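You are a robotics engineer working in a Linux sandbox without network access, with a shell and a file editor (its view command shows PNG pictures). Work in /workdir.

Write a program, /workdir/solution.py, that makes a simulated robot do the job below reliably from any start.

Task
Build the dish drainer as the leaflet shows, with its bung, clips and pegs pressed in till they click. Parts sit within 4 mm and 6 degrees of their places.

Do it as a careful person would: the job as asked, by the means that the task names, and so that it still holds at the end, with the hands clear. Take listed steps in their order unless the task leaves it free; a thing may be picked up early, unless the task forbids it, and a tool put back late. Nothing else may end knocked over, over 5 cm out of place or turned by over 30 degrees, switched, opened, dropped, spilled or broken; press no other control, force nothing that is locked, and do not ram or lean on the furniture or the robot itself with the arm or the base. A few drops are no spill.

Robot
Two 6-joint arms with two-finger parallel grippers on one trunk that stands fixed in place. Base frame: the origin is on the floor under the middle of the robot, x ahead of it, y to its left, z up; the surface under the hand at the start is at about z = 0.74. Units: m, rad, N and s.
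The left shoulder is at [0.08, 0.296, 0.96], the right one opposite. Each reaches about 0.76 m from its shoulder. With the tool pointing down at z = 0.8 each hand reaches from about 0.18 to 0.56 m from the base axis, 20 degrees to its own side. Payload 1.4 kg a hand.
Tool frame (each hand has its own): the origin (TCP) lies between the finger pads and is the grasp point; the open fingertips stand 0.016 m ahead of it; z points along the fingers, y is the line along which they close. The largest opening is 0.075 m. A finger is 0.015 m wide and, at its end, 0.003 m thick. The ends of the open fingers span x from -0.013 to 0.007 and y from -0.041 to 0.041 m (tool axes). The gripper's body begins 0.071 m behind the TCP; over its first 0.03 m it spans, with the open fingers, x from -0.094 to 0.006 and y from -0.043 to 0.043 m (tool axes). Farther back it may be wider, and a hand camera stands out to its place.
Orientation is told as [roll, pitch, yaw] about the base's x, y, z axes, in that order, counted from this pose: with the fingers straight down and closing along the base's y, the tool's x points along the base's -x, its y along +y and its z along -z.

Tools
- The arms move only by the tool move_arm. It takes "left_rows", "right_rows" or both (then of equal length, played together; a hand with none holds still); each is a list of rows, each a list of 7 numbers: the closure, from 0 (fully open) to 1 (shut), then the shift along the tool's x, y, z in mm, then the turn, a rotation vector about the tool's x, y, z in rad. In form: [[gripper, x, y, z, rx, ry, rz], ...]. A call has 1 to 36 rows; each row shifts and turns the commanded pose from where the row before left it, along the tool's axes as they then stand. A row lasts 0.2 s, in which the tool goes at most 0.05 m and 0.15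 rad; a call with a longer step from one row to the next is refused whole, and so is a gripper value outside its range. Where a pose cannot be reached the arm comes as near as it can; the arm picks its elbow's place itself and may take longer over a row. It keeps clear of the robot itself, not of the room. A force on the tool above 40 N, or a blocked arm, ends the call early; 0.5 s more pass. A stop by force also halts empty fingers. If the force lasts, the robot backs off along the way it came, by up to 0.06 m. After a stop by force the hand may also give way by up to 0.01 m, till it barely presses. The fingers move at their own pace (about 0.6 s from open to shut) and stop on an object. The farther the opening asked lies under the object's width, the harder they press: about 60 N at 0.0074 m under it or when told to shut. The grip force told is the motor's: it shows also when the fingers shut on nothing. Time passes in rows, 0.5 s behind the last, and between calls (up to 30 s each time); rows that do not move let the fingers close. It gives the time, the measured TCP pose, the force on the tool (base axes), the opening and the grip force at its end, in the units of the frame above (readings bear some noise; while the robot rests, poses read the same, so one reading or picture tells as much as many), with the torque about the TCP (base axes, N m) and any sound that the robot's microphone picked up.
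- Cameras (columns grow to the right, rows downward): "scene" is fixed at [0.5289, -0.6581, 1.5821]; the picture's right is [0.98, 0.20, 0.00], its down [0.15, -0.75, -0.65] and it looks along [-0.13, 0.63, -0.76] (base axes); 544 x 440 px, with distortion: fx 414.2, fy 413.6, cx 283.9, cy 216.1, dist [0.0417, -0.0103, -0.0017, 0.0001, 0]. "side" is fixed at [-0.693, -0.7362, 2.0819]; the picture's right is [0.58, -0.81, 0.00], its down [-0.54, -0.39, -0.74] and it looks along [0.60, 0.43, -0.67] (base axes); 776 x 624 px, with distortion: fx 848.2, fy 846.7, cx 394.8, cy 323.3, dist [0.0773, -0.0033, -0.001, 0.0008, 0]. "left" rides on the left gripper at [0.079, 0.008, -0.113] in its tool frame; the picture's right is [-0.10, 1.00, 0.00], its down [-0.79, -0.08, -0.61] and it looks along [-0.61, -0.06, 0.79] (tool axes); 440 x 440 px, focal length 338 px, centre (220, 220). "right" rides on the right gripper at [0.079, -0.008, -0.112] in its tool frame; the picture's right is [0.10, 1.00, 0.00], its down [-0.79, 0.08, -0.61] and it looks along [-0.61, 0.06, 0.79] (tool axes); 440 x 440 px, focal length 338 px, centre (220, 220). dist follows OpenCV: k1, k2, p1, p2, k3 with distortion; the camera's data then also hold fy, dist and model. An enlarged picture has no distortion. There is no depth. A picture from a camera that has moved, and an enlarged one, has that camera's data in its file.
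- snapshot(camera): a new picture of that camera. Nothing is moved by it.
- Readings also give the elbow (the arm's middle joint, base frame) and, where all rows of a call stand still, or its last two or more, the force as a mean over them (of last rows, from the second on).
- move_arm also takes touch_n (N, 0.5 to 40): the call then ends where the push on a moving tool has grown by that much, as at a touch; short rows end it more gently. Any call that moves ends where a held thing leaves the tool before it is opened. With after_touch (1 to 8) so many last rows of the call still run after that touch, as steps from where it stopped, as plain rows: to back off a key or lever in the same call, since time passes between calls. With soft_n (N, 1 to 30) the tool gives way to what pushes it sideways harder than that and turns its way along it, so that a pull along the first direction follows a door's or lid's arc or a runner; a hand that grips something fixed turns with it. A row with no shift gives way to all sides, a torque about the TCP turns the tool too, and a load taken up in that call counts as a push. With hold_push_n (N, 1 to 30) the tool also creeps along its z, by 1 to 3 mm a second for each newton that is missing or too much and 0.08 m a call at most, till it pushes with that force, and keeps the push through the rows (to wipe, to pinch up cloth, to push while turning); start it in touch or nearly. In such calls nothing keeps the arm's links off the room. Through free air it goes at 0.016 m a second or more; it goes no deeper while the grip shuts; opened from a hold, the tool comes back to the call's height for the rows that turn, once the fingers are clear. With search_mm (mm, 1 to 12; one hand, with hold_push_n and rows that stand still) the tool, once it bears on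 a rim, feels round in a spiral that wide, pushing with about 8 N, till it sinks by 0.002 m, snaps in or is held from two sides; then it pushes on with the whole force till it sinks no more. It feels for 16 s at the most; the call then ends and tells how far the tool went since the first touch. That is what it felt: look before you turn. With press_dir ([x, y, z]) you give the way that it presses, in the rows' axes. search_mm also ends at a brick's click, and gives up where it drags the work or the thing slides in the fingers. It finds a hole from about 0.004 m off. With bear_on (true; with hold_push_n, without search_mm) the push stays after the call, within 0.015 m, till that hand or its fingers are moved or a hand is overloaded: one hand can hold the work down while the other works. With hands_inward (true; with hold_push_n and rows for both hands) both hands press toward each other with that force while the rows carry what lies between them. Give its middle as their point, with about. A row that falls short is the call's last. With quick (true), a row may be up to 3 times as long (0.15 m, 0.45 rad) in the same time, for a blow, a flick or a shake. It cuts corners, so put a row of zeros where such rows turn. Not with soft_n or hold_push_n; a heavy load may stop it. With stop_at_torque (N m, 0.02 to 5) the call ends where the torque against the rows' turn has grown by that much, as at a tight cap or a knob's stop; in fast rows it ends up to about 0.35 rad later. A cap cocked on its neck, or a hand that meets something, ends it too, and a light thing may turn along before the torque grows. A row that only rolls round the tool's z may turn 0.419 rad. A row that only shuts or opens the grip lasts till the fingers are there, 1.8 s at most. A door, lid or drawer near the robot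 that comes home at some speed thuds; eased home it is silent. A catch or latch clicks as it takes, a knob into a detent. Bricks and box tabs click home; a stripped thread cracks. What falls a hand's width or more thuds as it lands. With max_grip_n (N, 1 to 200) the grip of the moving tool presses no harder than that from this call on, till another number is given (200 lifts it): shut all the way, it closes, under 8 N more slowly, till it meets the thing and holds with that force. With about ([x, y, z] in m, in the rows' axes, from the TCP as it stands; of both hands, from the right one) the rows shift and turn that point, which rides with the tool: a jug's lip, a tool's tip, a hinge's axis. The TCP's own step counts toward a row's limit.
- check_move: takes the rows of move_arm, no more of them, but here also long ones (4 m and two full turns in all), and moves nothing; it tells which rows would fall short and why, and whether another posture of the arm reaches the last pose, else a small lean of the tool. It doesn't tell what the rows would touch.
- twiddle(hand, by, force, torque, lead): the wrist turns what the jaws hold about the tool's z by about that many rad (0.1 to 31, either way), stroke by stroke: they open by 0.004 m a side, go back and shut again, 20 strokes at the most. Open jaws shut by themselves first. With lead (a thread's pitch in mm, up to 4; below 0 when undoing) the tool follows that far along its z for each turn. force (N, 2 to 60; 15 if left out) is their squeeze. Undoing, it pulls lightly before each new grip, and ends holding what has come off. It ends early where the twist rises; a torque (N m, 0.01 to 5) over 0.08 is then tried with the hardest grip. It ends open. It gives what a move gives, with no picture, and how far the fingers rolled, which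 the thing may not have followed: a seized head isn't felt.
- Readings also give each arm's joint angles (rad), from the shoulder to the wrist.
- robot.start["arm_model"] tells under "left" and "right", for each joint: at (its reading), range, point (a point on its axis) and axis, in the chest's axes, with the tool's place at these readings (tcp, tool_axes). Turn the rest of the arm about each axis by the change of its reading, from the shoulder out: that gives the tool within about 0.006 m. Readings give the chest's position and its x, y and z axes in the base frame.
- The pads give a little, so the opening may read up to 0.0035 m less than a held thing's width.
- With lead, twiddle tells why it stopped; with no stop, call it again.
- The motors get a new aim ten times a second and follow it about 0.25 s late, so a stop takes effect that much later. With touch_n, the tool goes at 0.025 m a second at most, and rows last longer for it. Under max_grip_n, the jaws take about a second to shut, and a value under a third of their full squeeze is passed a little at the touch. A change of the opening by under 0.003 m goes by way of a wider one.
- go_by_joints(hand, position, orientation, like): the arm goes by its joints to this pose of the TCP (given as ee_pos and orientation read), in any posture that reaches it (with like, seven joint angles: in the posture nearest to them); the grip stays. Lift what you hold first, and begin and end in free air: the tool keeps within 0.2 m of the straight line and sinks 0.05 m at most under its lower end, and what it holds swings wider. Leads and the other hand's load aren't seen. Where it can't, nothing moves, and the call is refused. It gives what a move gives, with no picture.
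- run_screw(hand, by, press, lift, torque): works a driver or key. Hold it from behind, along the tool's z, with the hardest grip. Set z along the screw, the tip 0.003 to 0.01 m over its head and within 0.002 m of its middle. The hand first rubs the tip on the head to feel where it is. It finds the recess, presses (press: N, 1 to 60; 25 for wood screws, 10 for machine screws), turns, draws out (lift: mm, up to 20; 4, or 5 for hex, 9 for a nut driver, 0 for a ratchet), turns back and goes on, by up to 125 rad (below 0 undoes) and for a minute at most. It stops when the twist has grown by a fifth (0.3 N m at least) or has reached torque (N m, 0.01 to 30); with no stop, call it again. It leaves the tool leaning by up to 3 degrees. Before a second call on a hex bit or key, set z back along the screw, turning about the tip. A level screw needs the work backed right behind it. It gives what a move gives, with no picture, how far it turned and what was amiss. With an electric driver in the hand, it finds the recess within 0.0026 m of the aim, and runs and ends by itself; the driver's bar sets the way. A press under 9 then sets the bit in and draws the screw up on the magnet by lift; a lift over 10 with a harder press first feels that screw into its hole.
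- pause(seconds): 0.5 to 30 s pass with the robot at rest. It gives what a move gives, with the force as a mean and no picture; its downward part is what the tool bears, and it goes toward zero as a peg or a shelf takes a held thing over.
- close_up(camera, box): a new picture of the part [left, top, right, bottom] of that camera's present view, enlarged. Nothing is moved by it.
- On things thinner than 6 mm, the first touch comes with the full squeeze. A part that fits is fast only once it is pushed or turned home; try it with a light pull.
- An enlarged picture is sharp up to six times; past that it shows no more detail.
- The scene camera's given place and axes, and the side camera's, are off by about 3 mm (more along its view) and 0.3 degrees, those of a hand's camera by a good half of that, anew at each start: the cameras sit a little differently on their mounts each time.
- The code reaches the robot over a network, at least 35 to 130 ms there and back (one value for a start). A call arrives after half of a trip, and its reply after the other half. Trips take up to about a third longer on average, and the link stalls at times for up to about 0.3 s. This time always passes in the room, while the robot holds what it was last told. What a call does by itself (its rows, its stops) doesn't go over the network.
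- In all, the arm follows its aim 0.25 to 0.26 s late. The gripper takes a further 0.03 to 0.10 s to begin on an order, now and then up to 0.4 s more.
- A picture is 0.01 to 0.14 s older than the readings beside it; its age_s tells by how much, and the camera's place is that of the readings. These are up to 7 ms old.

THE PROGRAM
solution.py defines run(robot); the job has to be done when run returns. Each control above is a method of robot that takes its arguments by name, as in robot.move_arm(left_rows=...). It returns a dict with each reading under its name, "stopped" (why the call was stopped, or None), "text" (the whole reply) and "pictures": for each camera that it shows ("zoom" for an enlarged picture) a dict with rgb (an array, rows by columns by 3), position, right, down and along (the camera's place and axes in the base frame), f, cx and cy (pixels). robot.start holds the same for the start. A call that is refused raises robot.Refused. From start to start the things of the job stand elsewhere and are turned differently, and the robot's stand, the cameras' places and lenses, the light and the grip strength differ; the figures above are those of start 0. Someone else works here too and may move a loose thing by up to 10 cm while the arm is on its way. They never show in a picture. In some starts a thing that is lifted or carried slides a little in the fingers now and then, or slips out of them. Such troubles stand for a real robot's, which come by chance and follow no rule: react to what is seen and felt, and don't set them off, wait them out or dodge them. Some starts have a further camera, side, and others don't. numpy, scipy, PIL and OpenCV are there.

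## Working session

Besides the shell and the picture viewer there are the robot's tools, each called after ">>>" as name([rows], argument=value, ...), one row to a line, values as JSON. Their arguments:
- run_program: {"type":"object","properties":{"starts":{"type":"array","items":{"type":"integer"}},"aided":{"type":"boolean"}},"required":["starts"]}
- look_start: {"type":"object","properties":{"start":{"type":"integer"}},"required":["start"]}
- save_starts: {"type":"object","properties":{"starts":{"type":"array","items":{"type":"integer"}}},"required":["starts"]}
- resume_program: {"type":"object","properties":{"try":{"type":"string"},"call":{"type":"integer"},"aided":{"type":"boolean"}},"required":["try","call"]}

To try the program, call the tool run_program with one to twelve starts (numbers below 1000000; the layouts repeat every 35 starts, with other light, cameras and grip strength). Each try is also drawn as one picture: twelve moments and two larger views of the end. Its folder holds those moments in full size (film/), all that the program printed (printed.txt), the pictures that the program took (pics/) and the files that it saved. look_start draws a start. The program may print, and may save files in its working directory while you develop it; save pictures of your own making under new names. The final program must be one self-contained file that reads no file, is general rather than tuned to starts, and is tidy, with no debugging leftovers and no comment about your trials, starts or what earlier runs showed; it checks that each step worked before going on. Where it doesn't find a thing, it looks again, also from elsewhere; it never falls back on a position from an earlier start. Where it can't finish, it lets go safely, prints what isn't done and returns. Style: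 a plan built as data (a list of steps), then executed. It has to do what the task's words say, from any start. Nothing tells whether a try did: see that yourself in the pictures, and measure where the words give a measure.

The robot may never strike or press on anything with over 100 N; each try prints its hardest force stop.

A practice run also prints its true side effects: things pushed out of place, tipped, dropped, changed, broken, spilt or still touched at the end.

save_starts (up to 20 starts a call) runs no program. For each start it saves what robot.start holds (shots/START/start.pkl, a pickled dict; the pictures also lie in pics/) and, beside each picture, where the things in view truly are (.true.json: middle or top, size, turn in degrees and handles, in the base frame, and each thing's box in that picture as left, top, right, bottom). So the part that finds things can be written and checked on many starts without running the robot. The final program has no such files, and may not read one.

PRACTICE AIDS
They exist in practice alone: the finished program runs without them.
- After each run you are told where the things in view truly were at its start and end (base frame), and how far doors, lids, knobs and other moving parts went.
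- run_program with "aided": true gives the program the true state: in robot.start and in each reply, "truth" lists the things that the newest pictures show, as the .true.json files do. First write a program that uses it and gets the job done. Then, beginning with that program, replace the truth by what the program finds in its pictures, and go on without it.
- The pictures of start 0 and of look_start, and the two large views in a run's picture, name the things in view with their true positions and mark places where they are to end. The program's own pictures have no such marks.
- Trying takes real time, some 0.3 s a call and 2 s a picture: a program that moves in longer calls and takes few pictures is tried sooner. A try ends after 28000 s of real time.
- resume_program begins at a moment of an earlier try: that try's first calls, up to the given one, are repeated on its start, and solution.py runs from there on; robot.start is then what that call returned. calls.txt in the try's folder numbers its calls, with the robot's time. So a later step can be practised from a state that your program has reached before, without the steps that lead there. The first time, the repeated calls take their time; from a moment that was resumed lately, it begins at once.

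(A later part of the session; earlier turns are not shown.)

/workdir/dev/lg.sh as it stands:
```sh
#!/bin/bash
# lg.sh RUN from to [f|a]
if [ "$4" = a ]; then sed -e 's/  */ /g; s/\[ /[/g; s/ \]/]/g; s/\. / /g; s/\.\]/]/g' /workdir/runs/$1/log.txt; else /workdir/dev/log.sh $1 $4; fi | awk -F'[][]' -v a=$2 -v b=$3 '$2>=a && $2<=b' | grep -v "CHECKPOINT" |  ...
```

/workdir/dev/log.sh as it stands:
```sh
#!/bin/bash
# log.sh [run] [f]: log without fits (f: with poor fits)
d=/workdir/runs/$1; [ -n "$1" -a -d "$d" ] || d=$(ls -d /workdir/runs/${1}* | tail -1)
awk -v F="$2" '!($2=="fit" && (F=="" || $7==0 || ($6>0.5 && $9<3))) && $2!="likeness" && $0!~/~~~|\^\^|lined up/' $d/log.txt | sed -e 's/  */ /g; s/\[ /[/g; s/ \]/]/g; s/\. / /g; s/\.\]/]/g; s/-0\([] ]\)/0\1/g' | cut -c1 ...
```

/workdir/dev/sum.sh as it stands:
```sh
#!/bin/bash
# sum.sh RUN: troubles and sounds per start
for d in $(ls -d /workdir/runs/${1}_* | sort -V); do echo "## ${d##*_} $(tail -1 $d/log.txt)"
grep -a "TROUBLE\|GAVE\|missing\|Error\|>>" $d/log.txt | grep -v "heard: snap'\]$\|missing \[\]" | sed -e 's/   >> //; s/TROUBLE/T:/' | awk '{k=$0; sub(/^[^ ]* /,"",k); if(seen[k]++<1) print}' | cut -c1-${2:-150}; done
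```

>>> run_program(starts=[76,77,78,79,80,81,82,83,85,86,87,88])

```text
start 76: the program ran to its end; ended at 1243 s after 808 calls; force stops 0; side effects: none; picture: runs/046_start76/film.png
truly, at the start (base frame, m): rack side middle [0.39, -0.215, 0.808], turned -90.0 degrees; rack side middle [0.39, -0.28, 0.808], turned -90.0 degrees; rack rod middle [0.238, 0.386, 0.761], turned -97.0 degrees; rack rod middle [0.187, 0.447, 0.746], turned -89.0 degrees; rack rod middle [0.317, 0.376, 0.761], turned -97.0 degrees; rack rod middle [0.367, 0.448, 0.761], turned -101.0 degrees; rack rod middle [0.396, 0.365, 0.761], turned -97.0 degrees; rack rod middle [0.436, 0.36, 0.761], turned -97.0 degrees; rack rod middle [0.557, 0.397, 0.75], turned 53.0 degrees; cutlery pot middle [0.351, -0.47, 0.782], turned 117.0 degrees; pot divider middle [0.23, -0.34, 0.798], turned -90.0 degrees; drain bung middle [0.258, -0.151, 0.752], turned -161.0 degrees; long clip middle [0.243, 0.185, 0.749], turned -16.0 degrees; handle clip middle [0.241, -0.038, 0.765], turned -3.0 degrees; long clip middle [0.191, -0.099, 0.749], turned -21.0 degrees; handle clip middle [0.254, 0.068, 0.765], turned 153.0 degrees
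truly, at the end (base frame, m): rack side middle [0.409, -0.07, 0.805], turned -90.0 degrees; rack side middle [0.409, 0.14, 0.805], turned -90.0 degrees; rack rod middle [0.464, 0.035, 0.857], turned 90.0 degrees; rack rod middle [0.487, 0.035, 0.857], turned 90.0 degrees; rack rod middle [0.41, 0.034, 0.787], turned 90.0 degrees; rack rod middle [0.439, 0.035, 0.857], turned 90.0 degrees; rack rod middle [0.359, 0.034, 0.787], turned 90.0 degrees; rack rod middle [0.333, 0.034, 0.787], turned 90.0 degrees; rack rod middle [0.385, 0.034, 0.787], turned -90.0 degrees; cutlery pot middle [0.409, 0.181, 0.787], turned 90.0 degrees; pot divider middle [0.409, 0.18, 0.799], turned -90.0 degrees; drain bung middle [0.365, 0.035, 0.758], turned -67.0 degrees; long clip middle [0.371, -0.07, 0.795], turned -90.0 degrees; handle clip middle [0.463, -0.07, 0.881], turned -90.0 degrees; long clip middle [0.371, 0.14, 0.795], turned 90.0 degrees; handle clip middle [0.463, 0.14, 0.881], turned -90.0 degrees

start 77: the program ran to its end; ended at 1122 s after 721 calls; force stops 0; side effects: none; picture: runs/046_start77/film.png
truly, at the start (base frame, m): rack side middle [0.506, -0.131, 0.808], turned -93.0 degrees; rack side middle [0.502, -0.196, 0.808], turned -93.0 degrees; rack rod middle [0.366, 0.5, 0.761], turned -95.0 degrees; rack rod middle [0.406, 0.496, 0.761], turned -95.0 degrees; rack rod middle [0.446, 0.492, 0.761], turned -95.0 degrees; rack rod middle [0.485, 0.489, 0.761], turned -95.0 degrees; rack rod middle [0.526, 0.485, 0.761], turned -95.0 degrees; rack rod middle [0.566, 0.482, 0.761], turned -95.0 degrees; rack rod middle [0.605, 0.478, 0.761], turned -95.0 degrees; cutlery pot middle [0.581, -0.327, 0.786], turned -96.0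 degrees; pot divider middle [0.339, -0.247, 0.798], turned -93.0 degrees; drain bung middle [0.263, -0.09, 0.752], turned -90.0 degrees; long clip middle [0.301, 0.276, 0.749], turned -6.0 degrees; handle clip middle [0.358, 0.28, 0.765], turned -31.0 degrees; long clip middle [0.328, 0.12, 0.749], turned -43.0 degrees; handle clip middle [0.312, -0.034, 0.765], turned -16.0 degrees
truly, at the end (base frame, m): rack side middle [0.509, 0.24, 0.805], turned -90.0 degrees; rack side middle [0.51, 0.029, 0.805], turned -90.0 degrees; rack rod middle [0.511, 0.134, 0.787], turned 90.0 degrees; rack rod middle [0.485, 0.135, 0.787], turned 90.0 degrees; rack rod middle [0.458, 0.134, 0.787], turned 90.0 degrees; rack rod middle [0.432, 0.135, 0.787], turned 90.0 degrees; rack rod middle [0.587, 0.135, 0.857], turned 90.0 degrees; rack rod middle [0.563, 0.135, 0.857], turned 90.0 degrees; rack rod middle [0.54, 0.135, 0.857], turned 90.0 degrees; cutlery pot middle [0.509, 0.279, 0.787], turned 90.0 degrees; pot divider middle [0.51, 0.279, 0.799], turned -90.0 degrees; drain bung middle [0.465, 0.135, 0.758], turned 150.0 degrees; long clip middle [0.471, 0.24, 0.795], turned -90.0 degrees; handle clip middle [0.564, 0.029, 0.881], turned -90.0 degrees; long clip middle [0.472, 0.029, 0.795], turned -90.0 degrees; handle clip middle [0.563, 0.24, 0.881], turned 90.0 degrees

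start 78: the program ran to its end; ended at 1188 s after 758 calls; force stops 0; side effects: none; picture: runs/046_start78/film.png
truly, at the start (base frame, m): rack side middle [0.52, -0.269, 0.808], turned -91.0 degrees; rack side middle [0.518, -0.334, 0.808], turned -91.0 degrees; rack rod middle [0.326, 0.325, 0.746], turned -89.0 degrees; rack rod middle [0.434, 0.297, 0.761], turned -77.0 degrees; rack rod middle [0.473, 0.306, 0.761], turned -77.0 degrees; rack rod middle [0.511, 0.315, 0.761], turned -77.0 degrees; rack rod middle [0.551, 0.324, 0.761], turned -77.0 degrees; rack rod middle [0.59, 0.333, 0.761], turned -77.0 degrees; rack rod middle [0.629, 0.342, 0.761], turned -77.0 degrees; cutlery pot middle [0.731, -0.479, 0.782], turned 17.0 degrees; pot divider middle [0.357, -0.391, 0.798], turned -91.0 degrees; drain bung middle [0.687, -0.27, 0.752], turned 88.0 degrees; long clip middle [0.374, 0.035, 0.749], turned 63.0 degrees; handle clip middle [0.355, -0.065, 0.765], turned -47.0 degrees; long clip middle [0.519, -0.22, 0.749], turned 90.0 degrees; handle clip middle [0.414, -0.119, 0.765], turned -179.0 degrees
truly, at the end (base frame, m): rack side middle [0.56, 0.09, 0.805], turned -90.0 degrees; rack side middle [0.56, -0.12, 0.805], turned -90.0 degrees; rack rod middle [0.483, -0.015, 0.787], turned 90.0 degrees; rack rod middle [0.561, -0.015, 0.787], turned -90.0 degrees; rack rod middle [0.535, -0.015, 0.787], turned -90.0 degrees; rack rod middle [0.509, -0.015, 0.787], turned -90.0 degrees; rack rod middle [0.638, -0.014, 0.857], turned -90.0 degrees; rack rod middle [0.613, -0.014, 0.857], turned -90.0 degrees; rack rod middle [0.589, -0.014, 0.857], turned 90.0 degrees; cutlery pot middle [0.56, 0.131, 0.787],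 turned 90.0 degrees; pot divider middle [0.559, 0.131, 0.799], turned 90.0 degrees; drain bung middle [0.515, -0.014, 0.758], turned 110.0 degrees; long clip middle [0.522, 0.09, 0.795], turned 90.0 degrees; handle clip middle [0.614, -0.12, 0.881], turned -89.0 degrees; long clip middle [0.522, -0.12, 0.795], turned 90.0 degrees; handle clip middle [0.614, 0.091, 0.881], turned -90.0 degrees

start 79: the program ran to its end; ended at 1227 s after 801 calls; force stops 0; side effects: none; picture: runs/046_start79/film.png
truly, at the start (base frame, m): rack side middle [0.452, -0.149, 0.808], turned -91.0 degrees; rack side middle [0.45, -0.214, 0.808], turned -91.0 degrees; rack rod middle [0.35, 0.444, 0.761], turned -85.0 degrees; rack rod middle [0.39, 0.448, 0.761], turned -85.0 degrees; rack rod middle [0.43, 0.451, 0.761], turned -85.0 degrees; rack rod middle [0.469, 0.455, 0.761], turned -85.0 degrees; rack rod middle [0.242, 0.498, 0.746], turned 88.0 degrees; rack rod middle [0.55, 0.462, 0.761], turned -85.0 degrees; rack rod middle [0.637, 0.532, 0.75], turned -121.0 degrees; cutlery pot middle [0.522, -0.414, 0.782], turned -117.0 degrees; pot divider middle [0.289, -0.27, 0.798], turned -91.0 degrees; drain bung middle [0.26, 0.095, 0.752], turned 90.0 degrees; long clip middle [0.254, 0.197, 0.749], turned 0.0 degrees; handle clip middle [0.295, 0.305, 0.765], turned -3.0 degrees; long clip middle [0.265, 0.01, 0.749], turned 35.0 degrees; handle clip middle [0.311, 0.212, 0.765], turned -157.0 degrees
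truly, at the end (base frame, m): rack side middle [0.46, 0.189, 0.805], turned -90.0 degrees; rack side middle [0.46, -0.02, 0.805], turned -90.0 degrees; rack rod middle [0.461, 0.085, 0.787], turned 90.0 degrees; rack rod middle [0.436, 0.085, 0.787], turned 90.0 degrees; rack rod middle [0.409, 0.085, 0.787], turned 90.0 degrees; rack rod middle [0.383, 0.085, 0.787], turned 90.0 degrees; rack rod middle [0.49, 0.083, 0.857], turned -90.0 degrees; rack rod middle [0.538, 0.083, 0.857], turned 90.0 degrees; rack rod middle [0.514, 0.083, 0.857], turned 90.0 degrees; cutlery pot middle [0.46, 0.23, 0.787], turned 90.0 degrees; pot divider middle [0.459, 0.23, 0.799], turned -90.0 degrees; drain bung middle [0.415, 0.085, 0.758], turned -55.0 degrees; long clip middle [0.422, 0.189, 0.795], turned 90.0 degrees; handle clip middle [0.514, 0.189, 0.881], turned -90.0 degrees; long clip middle [0.422, -0.02, 0.795], turned -90.0 degrees; handle clip middle [0.514, -0.02, 0.881], turned -90.0 degrees

start 80: the program ran to its end; ended at 1072 s after 686 calls; force stops 0; side effects: none; picture: runs/046_start80/film.png
truly, at the start (base frame, m): rack side middle [0.549, -0.333, 0.808], turned -106.0 degrees; rack side middle [0.531, -0.396, 0.808], turned -106.0 degrees; rack rod middle [0.282, 0.306, 0.746], turned 105.0 degrees; rack rod middle [0.417, 0.314, 0.761], turned -91.0 degrees; rack rod middle [0.457, 0.313, 0.761], turned -91.0 degrees; rack rod middle [0.496, 0.312, 0.761], turned -91.0 degrees; rack rod middle [0.537, 0.311, 0.761], turned -91.0 degrees; rack rod middle [0.577, 0.31, 0.761], turned -91.0 degrees; rack rod middle [0.617, 0.309, 0.761], turned -91.0 degrees; cutlery pot middle [0.374, -0.335, 0.79], turned 76.0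 degrees; pot divider middle [0.361, -0.41, 0.798], turned -106.0 degrees; drain bung middle [0.288, -0.124, 0.752], turned -124.0 degrees; long clip middle [0.307, 0.098, 0.749], turned -122.0 degrees; handle clip middle [0.281, -0.005, 0.765], turned 112.0 degrees; long clip middle [0.345, -0.146, 0.749], turned 171.0 degrees; handle clip middle [0.358, -0.024, 0.765], turned 33.0 degrees
truly, at the end (base frame, m): rack side middle [0.51, -0.12, 0.805], turned -90.0 degrees; rack side middle [0.51, 0.09, 0.805], turned -90.0 degrees; rack rod middle [0.485, -0.016, 0.787], turned 90.0 degrees; rack rod middle [0.511, -0.016, 0.787], turned 90.0 degrees; rack rod middle [0.459, -0.016, 0.787], turned 90.0 degrees; rack rod middle [0.433, -0.016, 0.787], turned 90.0 degrees; rack rod middle [0.588, -0.015, 0.857], turned 90.0 degrees; rack rod middle [0.564, -0.015, 0.857], turned -90.0 degrees; rack rod middle [0.539, -0.015, 0.857], turned -90.0 degrees; cutlery pot middle [0.51, 0.13, 0.787], turned 90.0 degrees; pot divider middle [0.51, 0.13, 0.799], turned -90.0 degrees; drain bung middle [0.465, -0.015, 0.758], turned -95.0 degrees; long clip middle [0.472, 0.09, 0.795], turned -90.0 degrees; handle clip middle [0.564, 0.09, 0.881], turned -90.0 degrees; long clip middle [0.472, -0.12, 0.795], turned 90.0 degrees; handle clip middle [0.564, -0.121, 0.881], turned -90.0 degrees

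start 81: the program ran to its end; ended at 1298 s after 901 calls; force stops 0; side effects: none; picture: runs/046_start81/film.png
truly, at the start (base frame, m): rack side middle [0.471, -0.116, 0.808], turned -90.0 degrees; rack side middle [0.471, -0.181, 0.808], turned -90.0 degrees; rack rod middle [0.339, 0.571, 0.746], turned 73.0 degrees; rack rod middle [0.425, 0.481, 0.761], turned -92.0 degrees; rack rod middle [0.465, 0.48, 0.761], turned -92.0 degrees; rack rod middle [0.504, 0.478, 0.761], turned -92.0 degrees; rack rod middle [0.545, 0.477, 0.761], turned -92.0 degrees; rack rod middle [0.585, 0.475, 0.761], turned -92.0 degrees; rack rod middle [0.692, 0.503, 0.75], turned 43.0 degrees; cutlery pot middle [0.553, -0.354, 0.782], turned -84.0 degrees; pot divider middle [0.311, -0.241, 0.798], turned -90.0 degrees; drain bung middle [0.333, 0.049, 0.752], turned 114.0 degrees; long clip middle [0.34, 0.346, 0.749], turned -119.0 degrees; handle clip middle [0.356, 0.199, 0.765], turned -152.0 degrees; long clip middle [0.292, 0.175, 0.749], turned 4.0 degrees; handle clip middle [0.307, -0.055, 0.765], turned 97.0 degrees
truly, at the end (base frame, m): rack side middle [0.51, 0.24, 0.805], turned -90.0 degrees; rack side middle [0.51, 0.03, 0.805], turned -90.0 degrees; rack rod middle [0.459, 0.135, 0.787], turned -90.0 degrees; rack rod middle [0.511, 0.134, 0.787], turned 90.0 degrees; rack rod middle [0.485, 0.134, 0.787], turned 90.0 degrees; rack rod middle [0.433, 0.134, 0.787], turned 90.0 degrees; rack rod middle [0.587, 0.135, 0.857], turned 90.0 degrees; rack rod middle [0.563, 0.135, 0.857], turned 90.0 degrees; rack rod middle [0.54, 0.135, 0.857], turned -90.0 degrees; cutlery pot middle [0.509, 0.28, 0.787], turned 90.0 degrees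; pot divider middle [0.509, 0.28, 0.799], turned -90.0 degrees; drain bung middle [0.465, 0.135, 0.758], turned -29.0 degrees; long clip middle [0.472, 0.03, 0.795], turned -90.0 degrees; handle clip middle [0.564, 0.03, 0.881], turned -90.0 degrees; long clip middle [0.472, 0.24, 0.795], turned 90.0 degrees; handle clip middle [0.564, 0.24, 0.881], turned 90.0 degrees

start 82: the program ran to its end; ended at 1002 s after 763 calls; force stops 0; side effects: none; picture: runs/046_start82/film.png
truly, at the start (base frame, m): rack side middle [0.387, -0.272, 0.808], turned -90.0 degrees; rack side middle [0.387, -0.337, 0.808], turned -90.0 degrees; rack rod middle [0.256, 0.409, 0.75], turned -76.0 degrees; rack rod middle [0.342, 0.348, 0.761], turned -86.0 degrees; rack rod middle [0.382, 0.35, 0.761], turned -86.0 degrees; rack rod middle [0.42, 0.353, 0.761], turned -86.0 degrees; rack rod middle [0.461, 0.355, 0.761], turned -86.0 degrees; rack rod middle [0.501, 0.358, 0.761], turned -86.0 degrees; rack rod middle [0.576, 0.426, 0.746], turned 103.0 degrees; cutlery pot middle [0.683, -0.274, 0.782], turned -88.0 degrees; pot divider middle [0.227, -0.398, 0.798], turned -90.0 degrees; drain bung middle [0.243, 0.209, 0.752], turned 113.0 degrees; long clip middle [0.219, -0.028, 0.749], turned -130.0 degrees; handle clip middle [0.258, 0.123, 0.765], turned -167.0 degrees; long clip middle [0.192, 0.081, 0.749], turned 2.0 degrees; handle clip middle [0.233, -0.15, 0.765], turned 155.0 degrees
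truly, at the end (base frame, m): rack side middle [0.387, -0.272, 0.808], turned -90.0 degrees; rack side middle [0.387, -0.337, 0.808], turned -90.0 degrees; rack rod middle [0.256, 0.409, 0.75], turned -76.0 degrees; rack rod middle [0.342, 0.348, 0.761], turned -86.0 degrees; rack rod middle [0.382, 0.35, 0.761], turned -86.0 degrees; rack rod middle [0.42, 0.353, 0.761], turned -86.0 degrees; rack rod middle [0.461, 0.355, 0.761], turned -86.0 degrees; rack rod middle [0.501, 0.358, 0.761], turned -86.0 degrees; rack rod middle [0.576, 0.426, 0.746], turned 103.0 degrees; cutlery pot middle [0.683, -0.274, 0.782], turned -88.0 degrees; pot divider middle [0.227, -0.398, 0.798], turned -90.0 degrees; drain bung middle [0.261, 0.024, 0.752], turned -134.0 degrees; long clip middle [0.219, -0.028, 0.749], turned -130.0 degrees; handle clip middle [0.258, 0.123, 0.765], turned -167.0 degrees; long clip middle [0.192, 0.081, 0.749], turned 2.0 degrees; handle clip middle [0.233, -0.15, 0.765], turned 155.0 degrees

start 83: the program ran to its end; ended at 1103 s after 734 calls; force stops 0; side effects: none; picture: runs/046_start83/film.png
truly, at the start (base frame, m): rack side middle [0.466, -0.25, 0.808], turned -82.0 degrees; rack side middle [0.475, -0.314, 0.808], turned -82.0 degrees; rack rod middle [0.264, 0.326, 0.761], turned -79.0 degrees; rack rod middle [0.303, 0.333, 0.761], turned -79.0 degrees; rack rod middle [0.342, 0.34, 0.761], turned -79.0 degrees; rack rod middle [0.38, 0.348, 0.761], turned -79.0 degrees; rack rod middle [0.677, 0.296, 0.746], turned -100.0 degrees; rack rod middle [0.46, 0.363, 0.761], turned -79.0 degrees; rack rod middle [0.5, 0.37, 0.761], turned -79.0 degrees; cutlery pot middle [0.417, -0.514, 0.782], turned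 131.0 degrees; pot divider middle [0.325, -0.396, 0.798], turned -82.0 degrees; drain bung middle [0.293, -0.146, 0.752], turned 133.0 degrees; long clip middle [0.218, 0.089, 0.749], turned -180.0 degrees; handle clip middle [0.288, 0.109, 0.765], turned -146.0 degrees; long clip middle [0.242, -0.064, 0.749], turned -140.0 degrees; handle clip middle [0.328, -0.044, 0.765], turned 6.0 degrees
truly, at the end (base frame, m): rack side middle [0.46, 0.09, 0.805], turned -90.0 degrees; rack side middle [0.46, -0.12, 0.805], turned -90.0 degrees; rack rod middle [0.514, -0.014, 0.857], turned -90.0 degrees; rack rod middle [0.409, -0.015, 0.787], turned -90.0 degrees; rack rod middle [0.461, -0.015, 0.787], turned -90.0 degrees; rack rod middle [0.435, -0.015, 0.787], turned -90.0 degrees; rack rod middle [0.489, -0.014, 0.857], turned -90.0 degrees; rack rod middle [0.382, -0.016, 0.787], turned -90.0 degrees; rack rod middle [0.538, -0.014, 0.857], turned 90.0 degrees; cutlery pot middle [0.459, 0.131, 0.787], turned 90.0 degrees; pot divider middle [0.459, 0.131, 0.799], turned 90.0 degrees; drain bung middle [0.415, -0.015, 0.758], turned -48.0 degrees; long clip middle [0.422, -0.12, 0.795], turned 90.0 degrees; handle clip middle [0.514, 0.089, 0.881], turned -90.0 degrees; long clip middle [0.422, 0.09, 0.795], turned 90.0 degrees; handle clip middle [0.514, -0.12, 0.881], turned -90.0 degrees

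start 85: the program ran to its end; ended at 1073 s after 718 calls; force stops 0; side effects: none; picture: runs/046_start85/film.png
truly, at the start (base frame, m): rack side middle [0.491, -0.252, 0.808], turned -83.0 degrees; rack side middle [0.5, -0.316, 0.808], turned -83.0 degrees; rack rod middle [0.287, 0.337, 0.746], turned 84.0 degrees; rack rod middle [0.384, 0.358, 0.761], turned -92.0 degrees; rack rod middle [0.424, 0.357, 0.761], turned -92.0 degrees; rack rod middle [0.463, 0.356, 0.761], turned -92.0 degrees; rack rod middle [0.504, 0.354, 0.761], turned -92.0 degrees; rack rod middle [0.544, 0.353, 0.761], turned -92.0 degrees; rack rod middle [0.584, 0.352, 0.761], turned -92.0 degrees; cutlery pot middle [0.272, -0.277, 0.787], turned 3.0 degrees; pot divider middle [0.349, -0.397, 0.798], turned -83.0 degrees; drain bung middle [0.398, -0.48, 0.752], turned 115.0 degrees; long clip middle [0.332, 0.159, 0.749], turned 103.0 degrees; handle clip middle [0.333, 0.048, 0.765], turned 0.0 degrees; long clip middle [0.29, 0.068, 0.749], turned -14.0 degrees; handle clip middle [0.318, -0.146, 0.765], turned -30.0 degrees
truly, at the end (base frame, m): rack side middle [0.51, 0.09, 0.805], turned -90.0 degrees; rack side middle [0.51, -0.12, 0.805], turned -90.0 degrees; rack rod middle [0.458, -0.015, 0.787], turned -90.0 degrees; rack rod middle [0.511, -0.016, 0.787], turned 90.0 degrees; rack rod middle [0.484, -0.016, 0.787], turned 90.0 degrees; rack rod middle [0.433, -0.015, 0.787], turned 90.0 degrees; rack rod middle [0.587, -0.015, 0.857], turned 90.0 degrees; rack rod middle [0.563, -0.015, 0.857], turned 90.0 degrees; rack rod middle [0.54, -0.015, 0.857], turned 90.0 degrees; cutlery pot middle [0.509, 0.131, 0.787], turned 90.0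 degrees; pot divider middle [0.509, 0.13, 0.799], turned 90.0 degrees; drain bung middle [0.465, -0.015, 0.758], turned 167.0 degrees; long clip middle [0.472, 0.09, 0.795], turned 90.0 degrees; handle clip middle [0.564, -0.12, 0.881], turned -90.0 degrees; long clip middle [0.472, -0.12, 0.795], turned -90.0 degrees; handle clip middle [0.564, 0.091, 0.881], turned 90.0 degrees

start 86: the program ran to its end; ended at 1154 s after 768 calls; force stops 0; side effects: none; picture: runs/046_start86/film.png
truly, at the start (base frame, m): rack side middle [0.523, -0.265, 0.808], turned -90.0 degrees; rack side middle [0.524, -0.33, 0.808], turned -90.0 degrees; rack rod middle [0.387, 0.325, 0.761], turned -85.0 degrees; rack rod middle [0.427, 0.329, 0.761], turned -85.0 degrees; rack rod middle [0.317, 0.305, 0.746], turned 97.0 degrees; rack rod middle [0.505, 0.335, 0.761], turned -85.0 degrees; rack rod middle [0.547, 0.338, 0.761], turned -85.0 degrees; rack rod middle [0.707, 0.334, 0.746], turned -82.0 degrees; rack rod middle [0.626, 0.345, 0.761], turned -85.0 degrees; cutlery pot middle [0.396, -0.514, 0.782], turned 64.0 degrees; pot divider middle [0.364, -0.39, 0.798], turned -90.0 degrees; drain bung middle [0.343, -0.034, 0.752], turned 4.0 degrees; long clip middle [0.387, 0.043, 0.749], turned 7.0 degrees; handle clip middle [0.404, -0.168, 0.765], turned -177.0 degrees; long clip middle [0.358, -0.138, 0.749], turned -177.0 degrees; handle clip middle [0.319, -0.132, 0.765], turned -180.0 degrees
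truly, at the end (base frame, m): rack side middle [0.56, -0.12, 0.805], turned -90.0 degrees; rack side middle [0.56, 0.09, 0.805], turned -90.0 degrees; rack rod middle [0.56, -0.016, 0.787], turned -90.0 degrees; rack rod middle [0.535, -0.016, 0.787], turned -90.0 degrees; rack rod middle [0.509, -0.016, 0.787], turned 90.0 degrees; rack rod middle [0.483, -0.016, 0.787], turned -90.0 degrees; rack rod middle [0.638, -0.015, 0.857], turned -90.0 degrees; rack rod middle [0.59, -0.015, 0.857], turned 90.0 degrees; rack rod middle [0.613, -0.015, 0.857], turned 90.0 degrees; cutlery pot middle [0.559, 0.131, 0.787], turned 90.0 degrees; pot divider middle [0.559, 0.131, 0.799], turned 90.0 degrees; drain bung middle [0.515, -0.015, 0.758], turned 18.0 degrees; long clip middle [0.522, 0.09, 0.795], turned 90.0 degrees; handle clip middle [0.614, 0.09, 0.881], turned -90.0 degrees; long clip middle [0.522, -0.12, 0.795], turned 90.0 degrees; handle clip middle [0.614, -0.12, 0.881], turned 90.0 degrees

start 87: the program ran to its end; ended at 745 s after 589 calls; force stops 0; side effects: dr strip0 is still touched; dr pot is still touched; picture: runs/046_start87/film.png
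truly, at the start (base frame, m): rack side middle [0.383, -0.338, 0.808], turned -92.0 degrees; rack side middle [0.381, -0.403, 0.808], turned -92.0 degrees; rack rod middle [0.226, 0.265, 0.761], turned -90.0 degrees; rack rod middle [0.181, 0.312, 0.746], turned 90.0 degrees; rack rod middle [0.306, 0.265, 0.761], turned -90.0 degrees; rack rod middle [0.344, 0.265, 0.761], turned -90.0 degrees; rack rod middle [0.63, 0.337, 0.746], turned -63.0 degrees; rack rod middle [0.426, 0.265, 0.761], turned -90.0 degrees; rack rod middle [0.466, 0.265, 0.761], turned -90.0 degrees; cutlery pot middle [0.198, -0.129, 0.782], turned -7.0 degrees; pot divider middle [0.219, -0.458, 0.798], turned -92.0 degrees; drain bung middle [0.251, -0.241, 0.752], turned 167.0 degrees; long clip middle [0.193, 0.052, 0.749], turned 1.0 degrees; handle clip middle [0.243, 0.065, 0.765], turned -4.0 degrees; long clip middle [0.226, -0.047, 0.749], turned -91.0 degrees; handle clip middle [0.264, -0.13, 0.765], turned -13.0 degrees
truly, at the end (base frame, m): rack side middle [0.409, 0.04, 0.805], turned -90.0 degrees; rack side middle [0.41, -0.169, 0.805], turned -90.0 degrees; rack rod middle [0.181, 0.312, 0.746], turned 90.0 degrees; rack rod middle [0.358, -0.065, 0.787], turned -90.0 degrees; rack rod middle [0.411, -0.065, 0.787], turned -90.0 degrees; rack rod middle [0.63, 0.337, 0.746], turned -63.0 degrees; rack rod middle [0.385, -0.066, 0.787], turned -90.0 degrees; rack rod middle [0.333, -0.066, 0.787], turned -90.0 degrees; cutlery pot middle [0.183, -0.164, 0.782], turned 0.0 degrees; pot divider middle [0.219, -0.458, 0.798], turned -92.0 degrees; drain bung middle [0.365, -0.065, 0.758], turned -88.0 degrees; long clip middle [0.211, -0.055, 0.77], turned 6.0 degrees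; handle clip middle [0.243, 0.065, 0.765], turned -4.0 degrees; long clip middle [0.372, -0.169, 0.795], turned -90.0 degrees; handle clip middle [0.264, -0.13, 0.765], turned -13.0 degrees; drying peg middle [0.294, -0.47, 0.802], turned -92.0 degrees
lib.Trouble: the left arm was stopped on its way

start 88: the program ran to its end; ended at 1168 s after 783 calls; force stops 0; side effects: none; picture: runs/046_start88/film.png
truly, at the start (base frame, m): rack side middle [0.513, -0.103, 0.808], turned -96.0 degrees; rack side middle [0.506, -0.168, 0.808], turned -96.0 degrees; rack rod middle [0.309, 0.482, 0.761], turned -90.0 degrees; rack rod middle [0.349, 0.482, 0.761], turned -90.0 degrees; rack rod middle [0.389, 0.482, 0.761], turned -90.0 degrees; rack rod middle [0.427, 0.482, 0.761], turned -90.0 degrees; rack rod middle [0.469, 0.482, 0.761], turned -90.0 degrees; rack rod middle [0.693, 0.516, 0.746], turned -74.0 degrees; rack rod middle [0.549, 0.482, 0.761], turned -90.0 degrees; cutlery pot middle [0.482, -0.37, 0.782], turned 38.0 degrees; pot divider middle [0.341, -0.21, 0.798], turned -96.0 degrees; drain bung middle [0.338, 0.019, 0.752], turned 155.0 degrees; long clip middle [0.283, 0.055, 0.749], turned 10.0 degrees; handle clip middle [0.324, 0.281, 0.765], turned 175.0 degrees; long clip middle [0.271, -0.119, 0.749], turned -1.0 degrees; handle clip middle [0.353, 0.16, 0.765], turned -16.0 degrees
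truly, at the end (base frame, m): rack side middle [0.51, 0.24, 0.805], turned -90.0 degrees; rack side middle [0.51, 0.03, 0.805], turned -90.0 degrees; rack rod middle [0.511, 0.134, 0.787], turned 90.0 degrees; rack rod middle [0.485, 0.135, 0.787], turned 90.0 degrees; rack rod middle [0.458, 0.134, 0.787], turned 90.0 degrees; rack rod middle [0.433, 0.135, 0.787], turned 90.0 degrees; rack rod middle [0.588, 0.135, 0.857], turned 90.0 degrees; rack rod middle [0.54, 0.135, 0.857], turned -90.0 degrees; rack rod middle [0.564, 0.137, 0.857], turned 90.0 degrees; cutlery pot middle [0.509, 0.28, 0.787], turned -90.0 degrees; pot divider middle [0.509, 0.28, 0.799], turned -90.0 degrees; drain bung middle [0.465, 0.135, 0.758], turned -17.0 degrees; long clip middle [0.472, 0.03, 0.795], turned 90.0 degrees; handle clip middle [0.564, 0.24, 0.881], turned 90.0 degrees; long clip middle [0.472, 0.24, 0.795], turned 90.0 degrees; handle clip middle [0.564, 0.031, 0.881], turned -90.0 degrees
```

```bash
cd /workdir; dev/sum.sh 046 130; grep -a UNDONE runs/046_*/log.txt
```

```text
## start76 [808] real time 1954 cpu 159
[501] T: the rod is not where it was
## start77 [721] real time 1787 cpu 100
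## start78 [758] real time 1858 cpu 129
## start79 [801] real time 1917 cpu 136
[389] T: the rod has to be taken another way
[430] T: the rod is not where it was
## start80 [686] real time 1698 cpu 105
## start81 [901] real time 2150 cpu 143
[427] T: the rod has to be taken another way
[826] T: the divider does not go in
## start82 [763] real time 1515 cpu 147
[205] missing ['leaflet0']
[272] T: the bung does not go in
[424] T: the bung is not gripped
[443] T: no bung is within reach
[751] GAVE UP the bung does not go in
## start83 [734] real time 1791 cpu 112
## start85 [718] real time 1730 cpu 117
## start86 [768] real time 1833 cpu 134
## start87 [589] real time 1211 cpu 102
[370] ["left hand out of reach, approached as far as the arm can: row 9 (row 9: the arm would meet the robot's body; short by 0.00
[373] ["left hand out of reach, approached as far as the arm can: row 8 (row 8: the arm would meet the robot's body; short by 0.00
[382] ["left hand out of reach, approached as far as the arm can: row 6 (row 6: the arm would meet the robot's body; short by 0.00
[385] ["left hand out of reach, approached as far as the arm can: row 8 (row 8: the arm would meet the robot's body; short by 0.00
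[388] ["left hand out of reach, approached as far as the arm can: row 7 (row 7: the arm would meet the robot's body; short by 0.00
[391] ["left hand out of reach, approached as far as the arm can: row 5 (row 5: the arm would meet the robot's body; short by 0.00
[394] ["left hand out of reach, approached as far as the arm can: row 16 (row 16: the arm would meet the robot's body; short by 0.
[401] ["left hand out of reach, approached as far as the arm can: row 3 (row 3: the arm would meet the robot's body; short by 0.01
[404] ["left hand out of reach, approached as far as the arm can: row 1 (row 1: the arm would meet the robot's body; short by 0.00
[407] ["left hand out of reach, approached as far as the arm can: row 1 (row 1: the arm would meet the robot's body; short by 0.00
[410] ["left hand out of reach, approached as far as the arm can: row 1 (row 1: the arm would meet the robot's body; short by 0.01
[417] ["left hand out of reach, approached as far as the arm can: row 4 (row 4: the arm would meet the robot's body; short by 0.00
[419] ["left hand out of reach, approached as far as the arm can: row 1 (row 1: the arm would meet the robot's body; short by 0.00
[421] T: the long clip does not go in
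[436] ["left hand out of reach, approached as far as the arm can: row 1 (row 1: the arm would meet the robot's body; short by 0.01
[445] T: the left arm was stopped on its way
[446] ["left hand out of reach, approached as far as the arm can: row 1 (row 1: the arm would meet the robot's body; short by 0.01
[450] ["left hand out of reach, approached as far as the arm can: row 1 (row 1: the arm would meet the robot's body; short by 0.01
[452] ["left hand out of reach, approached as far as the arm can: row 1 (row 1: the arm would meet the robot's body; short by 0.01
[456] ["left hand out of reach, approached as far as the arm can: row 1 (row 1: the arm would meet the robot's body; short by 0.01
[458] ["left hand out of reach, approached as far as the arm can: row 1 (row 1: the arm would meet the robot's body; short by 0.01
[460] ["left hand out of reach, approached as far as the arm can: row 1 (row 1: the arm would meet the robot's body; short by 0.01
[480] ["left hand out of reach, approached as far as the arm can: row 1 (row 1: the arm would meet the robot's body; short by 0.01
[506] ["left hand out of reach, approached as far as the arm can: row 1 (row 1: the arm would meet the robot's body; short by 0.01
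[508] ["left hand out of reach, approached as far as the arm can: row 1 (row 1: the arm would meet the robot's body; short by 0.01
[554] ["left hand out of reach, approached as far as the arm can: row 1 (row 1: the arm would meet the robot's body; short by 0.02
[564] ["left hand out of reach, approached as far as the arm can: row 1 (row 1: the arm would meet the robot's body; short by 0.02
[565] GAVE UP the left arm was stopped on its way
[576] ["left hand out of reach, approached as far as the arm can: row 1 (row 1: the arm would meet the robot's body; short by 0.02
[580] ["left hand out of reach, approached as far as the arm can: row 1 (row 1: the arm would meet the robot's body; short by 0.02
[582] ["left hand out of reach, approached as far as the arm can: row 1 (row 1: the arm would meet the robot's body; short by 0.02
## start88 [783] real time 1851 cpu 126
runs/046_start76/log.txt:[808] UNDONE [] []
runs/046_start77/log.txt:[721] UNDONE [] []
runs/046_start78/log.txt:[758] UNDONE [] []
runs/046_start79/log.txt:[801] UNDONE [] []
runs/046_start80/log.txt:[686] UNDONE [] []
runs/046_start81/log.txt:[901] UNDONE [] []
runs/046_start82/log.txt:[763] UNDONE ['bung', 'side', 'side', 'rod', 'rod', 'rod', 'rod', 'long clip', 'long clip', 'rod', 'rod', 'rod', 'handle clip', 'handle clip', 'peg', 'peg', 'peg', 'peg', 'pot', 'divider'] []
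runs/046_start83/log.txt:[734] UNDONE [] []
runs/046_start85/log.txt:[718] UNDONE [] []
runs/046_start86/log.txt:[768] UNDONE [] []
runs/046_start88/log.txt:[783] UNDONE [] []
```

```bash
cd /workdir; dev/lg.sh 046_start82 0 300 | cut -c1-150 | head -110
```

```text
[5] trial tray0 merit 0.00 [145 165 754] up [0 0 1] h 0
[5] confirm tray0 False merit 0.00
[6] trial tray0 merit 0.00 [130 115 754] up [0 0 1] h 0
[6] confirm tray0 False merit 0.00
[7] trial tray0 merit 0.00 [140 145 754] up [0 0 1] h 0
[7] confirm tray0 False merit 0.00
[8] trial tray0 merit 0.00 [145 200 754] up [0 0 1] h 0
[8] confirm tray0 False merit 0.00
[9] trial leaflet0 merit 0.00 [160 150 870] up [0 0 1] h 0
[9] confirm leaflet0 False merit 0.00
[10] trial leaflet0 merit 0.00 [110 150 870] up [0 0 1] h 0
[10] confirm leaflet0 False merit 0.00
[11] trial leaflet0 merit 0.00 [775 -130 870] up [0 0 1] h 0
[11] confirm leaflet0 False merit 0.00
[12] trial leaflet0 merit 0.00 [840 -140 870] up [0 0 1] h 0
[12] confirm leaflet0 False merit 0.00
[13] trial holder0 merit 1.69 [340 -335 804] up [0 0 1] h 0
[13] confirm holder0 True merit 1.69
[14] trial cradle0 merit 1.46 [430 355 752] up [0 0 1] h 0
[14] confirm cradle0 True merit 1.46
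[16] trial tray0 merit 0.00 [810 -255 754] up [0 0 1] h 0
[16] confirm tray0 False merit 0.00
[17] trial tray0 merit 0.00 [815 -235 754] up [0 0 1] h 0
[17] confirm tray0 False merit 0.00
[18] trial tray0 merit 0.00 [815 -245 754] up [0 0 1] h 0
[18] confirm tray0 False merit 0.00
[19] trial tray0 merit 0.00 [815 -260 754] up [0 0 1] h 0
[19] confirm tray0 False merit 0.00
[20] trial leaflet0 merit 0.00 [735 120 870] up [0 0 1] h 0
[20] confirm leaflet0 False merit 0.00
[21] trial leaflet0 merit 0.00 [775 95 870] up [0 0 1] h 0
[21] confirm leaflet0 False merit 0.00
[22] trial leaflet0 merit 0.00 [825 -225 870] up [0 0 1] h 0
[22] confirm leaflet0 False merit 0.00
[23] trial leaflet0 merit 0.00 [825 -210 870] up [0 0 1] h 0
[23] confirm leaflet0 False merit 0.00
[26] trial leaflet0 merit 0.00 [145 195 870] up [0 0 1] h 0
[26] confirm leaflet0 False merit 0.00
[28] sweep gain 65.2 of 270.0
[32] trial tray0 merit 1.66 [385 -10 754] up [0 0 1] h 0
[32] confirm tray0 True merit 1.66
[32] sweep gain 45.5 of 221.1
[35] sweep gain 39.3 of 187.0
[38] sweep gain 31.8 of 157.5
[42] trial leaflet0 merit 0.00 [700 -75 870] up [0 0 1] h 0
[42] confirm leaflet0 False merit 0.00
[42] sweep gain 26.3 of 133.6
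[45] sweep gain 24.7 of 113.9
[47] sweep gain 20.3 of 95.4
[50] sweep gain 17.9 of 80.2
[52] sweep gain 10.8 of 66.7
[55] sweep gain 11.4 of 58.6
[104] trial pot0 merit 0.00 [160 197 782] up [0 0 1] h 7
[104] confirm pot0 False merit 0.00
[105] trial pot0 merit 0.00 [165 262 782] up [0 0 1] h 7
[105] confirm pot0 False merit 0.00
[106] trial pot0 merit 0.00 [160 232 782] up [0 0 1] h 7
[106] confirm pot0 False merit 0.00
[107] trial pot0 merit 0.00 [165 197 782] up [0 0 1] h 7
[107] confirm pot0 False merit 0.00
[108] trial handle_clip0 merit 0.00 [566 227 764] up [0 0 1] h 0
[108] confirm handle_clip0 False merit 0.00
[109] trial handle_clip0 merit 0.00 [570 235 764] up [0 0 1] h 0
[109] confirm handle_clip0 False merit 0.00
[110] trial handle_clip0 merit 1.67 [256 126 764] up [0 0 1] h 0
[110] confirm handle_clip0 True merit 1.67
[111] trial handle_clip1 merit 0.00 [566 231 764] up [0 0 1] h 0
[111] confirm handle_clip1 False merit 0.00
[112] trial handle_clip1 merit 0.96 [288 -51 764] up [0 0 1] h 7
[112] confirm handle_clip1 False merit 0.96
[113] trial long_clip0 merit 0.00 [566 267 748] up [0 0 1] h 7
[113] confirm long_clip0 False merit 0.00
[114] trial long_clip0 merit 0.00 [569 255 748] up [0 0 1] h 7
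[114] confirm long_clip0 False merit 0.00
[115] trial long_clip0 merit 0.00 [553 213 748] up [0 0 1] h 0
[115] confirm long_clip0 False merit 0.00
[116] trial long_clip0 merit 0.00 [295 -43 748] up [0 0 1] h 7
[116] confirm long_clip0 False merit 0.00
[117] trial long_clip0 merit 0.00 [563 210 748] up [0 0 1] h 0
[117] confirm long_clip0 False merit 0.00
[118] trial rod5 merit 0.00 [566 273 746] up [0 0 1] h 7
[118] confirm rod5 False merit 0.00
[120] trial pot0 merit 2.02 [690 -273 782] up [0 0 1] h 0
[120] confirm pot0 True merit 2.02
[121] trial handle_clip1 merit 0.00 [667 -182 764] up [0 0 1] h 0
[121] confirm handle_clip1 False merit 0.00
[122] trial handle_clip1 merit 0.00 [751 -242 764] up [0 0 1] h 0
[122] confirm handle_clip1 False merit 0.00
[123] trial handle_clip1 merit 0.00 [654 -250 764] up [0 0 1] h 7
[123] confirm handle_clip1 False merit 0.00
[124] trial handle_clip1 merit 0.00 [727 -234 764] up [0 0 1] h 7
[124] confirm handle_clip1 False merit 0.00
[125] trial long_clip0 merit 0.00 [761 -228 748] up [0 0 1] h 0
[125] confirm long_clip0 False merit 0.00
[126] trial long_clip0 merit 0.00 [695 -237 748] up [0 0 1] h 7
[126] confirm long_clip0 False merit 0.00
[127] trial long_clip0 merit 0.00 [685 -172 748] up [0 0 1] h 0
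[127] confirm long_clip0 False merit 0.00
[128] trial long_clip0 merit 0.00 [665 -247 748] up [0 0 1] h 7
[128] confirm long_clip0 False merit 0.00
[129] trial long_clip0 merit 0.00 [661 -183 748] up [0 0 1] h 0
[129] confirm long_clip0 False merit 0.00
[131] trial handle_clip1 merit 0.00 [578 236 764] up [0 0 1] h 0
[131] confirm handle_clip1 False merit 0.00
[132] trial handle_clip1 merit 0.73 [562 220 764] up [0 0 1] h 0
[132] confirm handle_clip1 False merit 0.73
[133] trial handle_clip1 merit 0.00 [610 261 764] up [0 0 1] h 0
[133] confirm handle_clip1 False merit 0.00
[134] trial handle_clip1 merit 0.00 [574 228 764] up [0 0 1] h 0
[134] confirm handle_clip1 False merit 0.00
```

```bash
cd /workdir && dev/lg.sh 046_start87 335 446 | cut -c1-260 | head -70
```

```text
[339] left True 0.2 0.9 [0.1 0.1 0.9] [0.2 0.1 0]
[339] ===== long_clip0 left cost 8.8 [0 0 14] lean 18 relay
[346] at grip [-0.4 -0.5 0.2] [0.3 -0.1 -0.1] short 0.0
[347] closed gap 15.4 57.0 [-0.5 0.5 -0.3] [0.2 -0.2 -0.2]
[349] in hand [0.3 0.2 -0.1] [-0.4 1 0.4] gap 15.4
[353] line up [-4.5 -10.3 34] [-0.7 1.6 0.3]
[355] line up [-4.7 -10.2 34.2] [-1.4 1.5 0.5]
[357] line up [-5.3 -9.7 33.8] [-1.3 1.7 0.2]
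[359] line up [-5.6 -9.1 33.7] [-1.6 1.8 0.3]
[361] down [-6.6 -7.9 32.1] [-1.7 1.9 0.5]
[364] in hand [-0.9 -2.9 2.6] [-18.5 4.5 0] gap 15.4
[367] line up [-7.4 -7.3 33.6] [-1.1 2.2 0.1]
[369] line up [-7.7 -7.1 33.8] [-1.1 2 -0.1]
[370] >> ["left hand out of reach, approached as far as the arm can: row 9 (row 9: the arm would meet the robot's body; short by 0.003 m and 0.0 rad)"]
[372] line up [-6.4 -8.4 35.6] [-1.3 2.4 0.3]
[373] >> ["left hand out of reach, approached as far as the arm can: row 8 (row 8: the arm would meet the robot's body; short by 0.003 m and 0.0 rad)"]
[375] line up [-5.7 -7 36.2] [-0.7 1.7 0]
[377] down [-8.1 -4.3 27.7] [-0.5 2.5 0.1]
[380] in hand [-0.9 -3 2.8] [-20.5 4.6 -0.3] gap 15.3
[382] >> ["left hand out of reach, approached as far as the arm can: row 6 (row 6: the arm would meet the robot's body; short by 0.003 m and 0.0 rad)"]
[384] line up [-9.1 -7.1 35.2] [-0.9 2.4 0.1]
[385] >> ["left hand out of reach, approached as far as the arm can: row 8 (row 8: the arm would meet the robot's body; short by 0.005 m and 0.0 rad)"]
[387] line up [-8.9 -5.3 34.1] [0.1 2.7 0]
[388] >> ["left hand out of reach, approached as far as the arm can: row 7 (row 7: the arm would meet the robot's body; short by 0.006 m and 0.017 rad)"]
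[390] line up [-8 -4.6 33.9] [0.3 2.4 -0.1]
[391] >> ["left hand out of reach, approached as far as the arm can: row 5 (row 5: the arm would meet the robot's body; short by 0.004 m and 0.0 rad)"]
[393] line up [-8.6 -2.9 34.3] [0.6 2.5 -0.2]
[394] >> ["left hand out of reach, approached as far as the arm can: row 16 (row 16: the arm would meet the robot's body; short by 0.004 m and 0.0 rad)"]
[396] down [-10.5 -0.6 31.3] [0.5 3.5 0.2]
[399] in hand [-0.9 -3.2 2.7] [-23.8 4.6 -0.5] gap 15.4
[401] >> ["left hand out of reach, approached as far as the arm can: row 3 (row 3: the arm would meet the robot's body; short by 0.012 m and 0.017 rad)"]
[403] line up [-10.9 2.2 33.1] [1.3 3.1 -0.1]
[404] >> ["left hand out of reach, approached as far as the arm can: row 1 (row 1: the arm would meet the robot's body; short by 0.005 m and 0.017 rad)"]
[406] line up [-11.4 3.2 33] [1.4 3.1 -0.1]
[407] >> ["left hand out of reach, approached as far as the arm can: row 1 (row 1: the arm would meet the robot's body; short by 0.009 m and 0.017 rad)"]
[409] line up [-10.2 3.8 32.7] [1.8 2.9 0.1]
[410] >> ["left hand out of reach, approached as far as the arm can: row 1 (row 1: the arm would meet the robot's body; short by 0.01 m and 0.017 rad)"]
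[412] line up [-10.8 4.1 32.9] [1.9 3.1 0.1]
[413] >> ["left hand out of reach, approached as far as the arm can: row 1 (row 1: the arm would meet the robot's body; short by 0.01 m and 0.017 rad)"]
[415] >> ["left hand out of reach, approached as far as the arm can: row 3 (row 3: the arm would meet the robot's body; short by 0.012 m and 0.017 rad)"]
[416] down [-11.1 4.5 32.2] [2 3.2 0.3]
[417] >> ["left hand out of reach, approached as far as the arm can: row 4 (row 4: the arm would meet the robot's body; short by 0.008 m and 0.017 rad)"]
[419] >> ["left hand out of reach, approached as far as the arm can: row 1 (row 1: the arm would meet the robot's body; short by 0.008 m and 0.017 rad)"]
[421] in hand [-0.9 -3.2 2.6] [-23.7 4.6 -0.6] gap 15.4
[421] TROUBLE the long clip does not go in
[422] >> ["left hand out of reach, approached as far as the arm can: row 1 (row 1: the arm would meet the robot's body; short by 0.008 m and 0.017 rad)"]
[424] >> ["left hand out of reach, approached as far as the arm can: row 1 (row 1: the arm would meet the robot's body; short by 0.009 m and 0.017 rad)"]
[426] >> ["left hand out of reach, approached as far as the arm can: row 1 (row 1: the arm would meet the robot's body; short by 0.008 m and 0.017 rad)"]
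[428] >> ["left hand out of reach, approached as far as the arm can: row 1 (row 1: the arm would meet the robot's body; short by 0.009 m and 0.017 rad)"]
[430] >> ["left hand out of reach, approached as far as the arm can: row 1 (row 1: the arm would meet the robot's body; short by 0.009 m and 0.017 rad)"]
[432] >> ["left hand out of reach, approached as far as the arm can: row 1 (row 1: the arm would meet the robot's body; short by 0.009 m and 0.017 rad)"]
[434] >> ["left hand out of reach, approached as far as the arm can: row 1 (row 1: the arm would meet the robot's body; short by 0.009 m and 0.017 rad)"]
[436] >> ["left hand out of reach, approached as far as the arm can: row 1 (row 1: the arm would meet the robot's body; short by 0.011 m and 0.017 rad)"]
[438] >> ["left hand out of reach, approached as far as the arm can: row 1 (row 1: the arm would meet the robot's body; short by 0.011 m and 0.017 rad)"]
[440] >> ["left hand out of reach, approached as far as the arm can: row 1 (row 1: the arm would meet the robot's body; short by 0.01 m and 0.017 rad)"]
[442] >> ["left hand out of reach, approached as far as the arm can: row 1 (row 1: the arm would meet the robot's body; short by 0.011 m and 0.017 rad)"]
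[444] >> ["left hand out of reach, approached as far as the arm can: row 1 (row 1: the arm would meet the robot's body; short by 0.011 m and 0.017 rad)"]
[445] TROUBLE the left arm was stopped on its way
[446] >> ["left hand out of reach, approached as far as the arm can: row 1 (row 1: the arm would meet the robot's body; short by 0.012 m and 0.017 rad)"]
```

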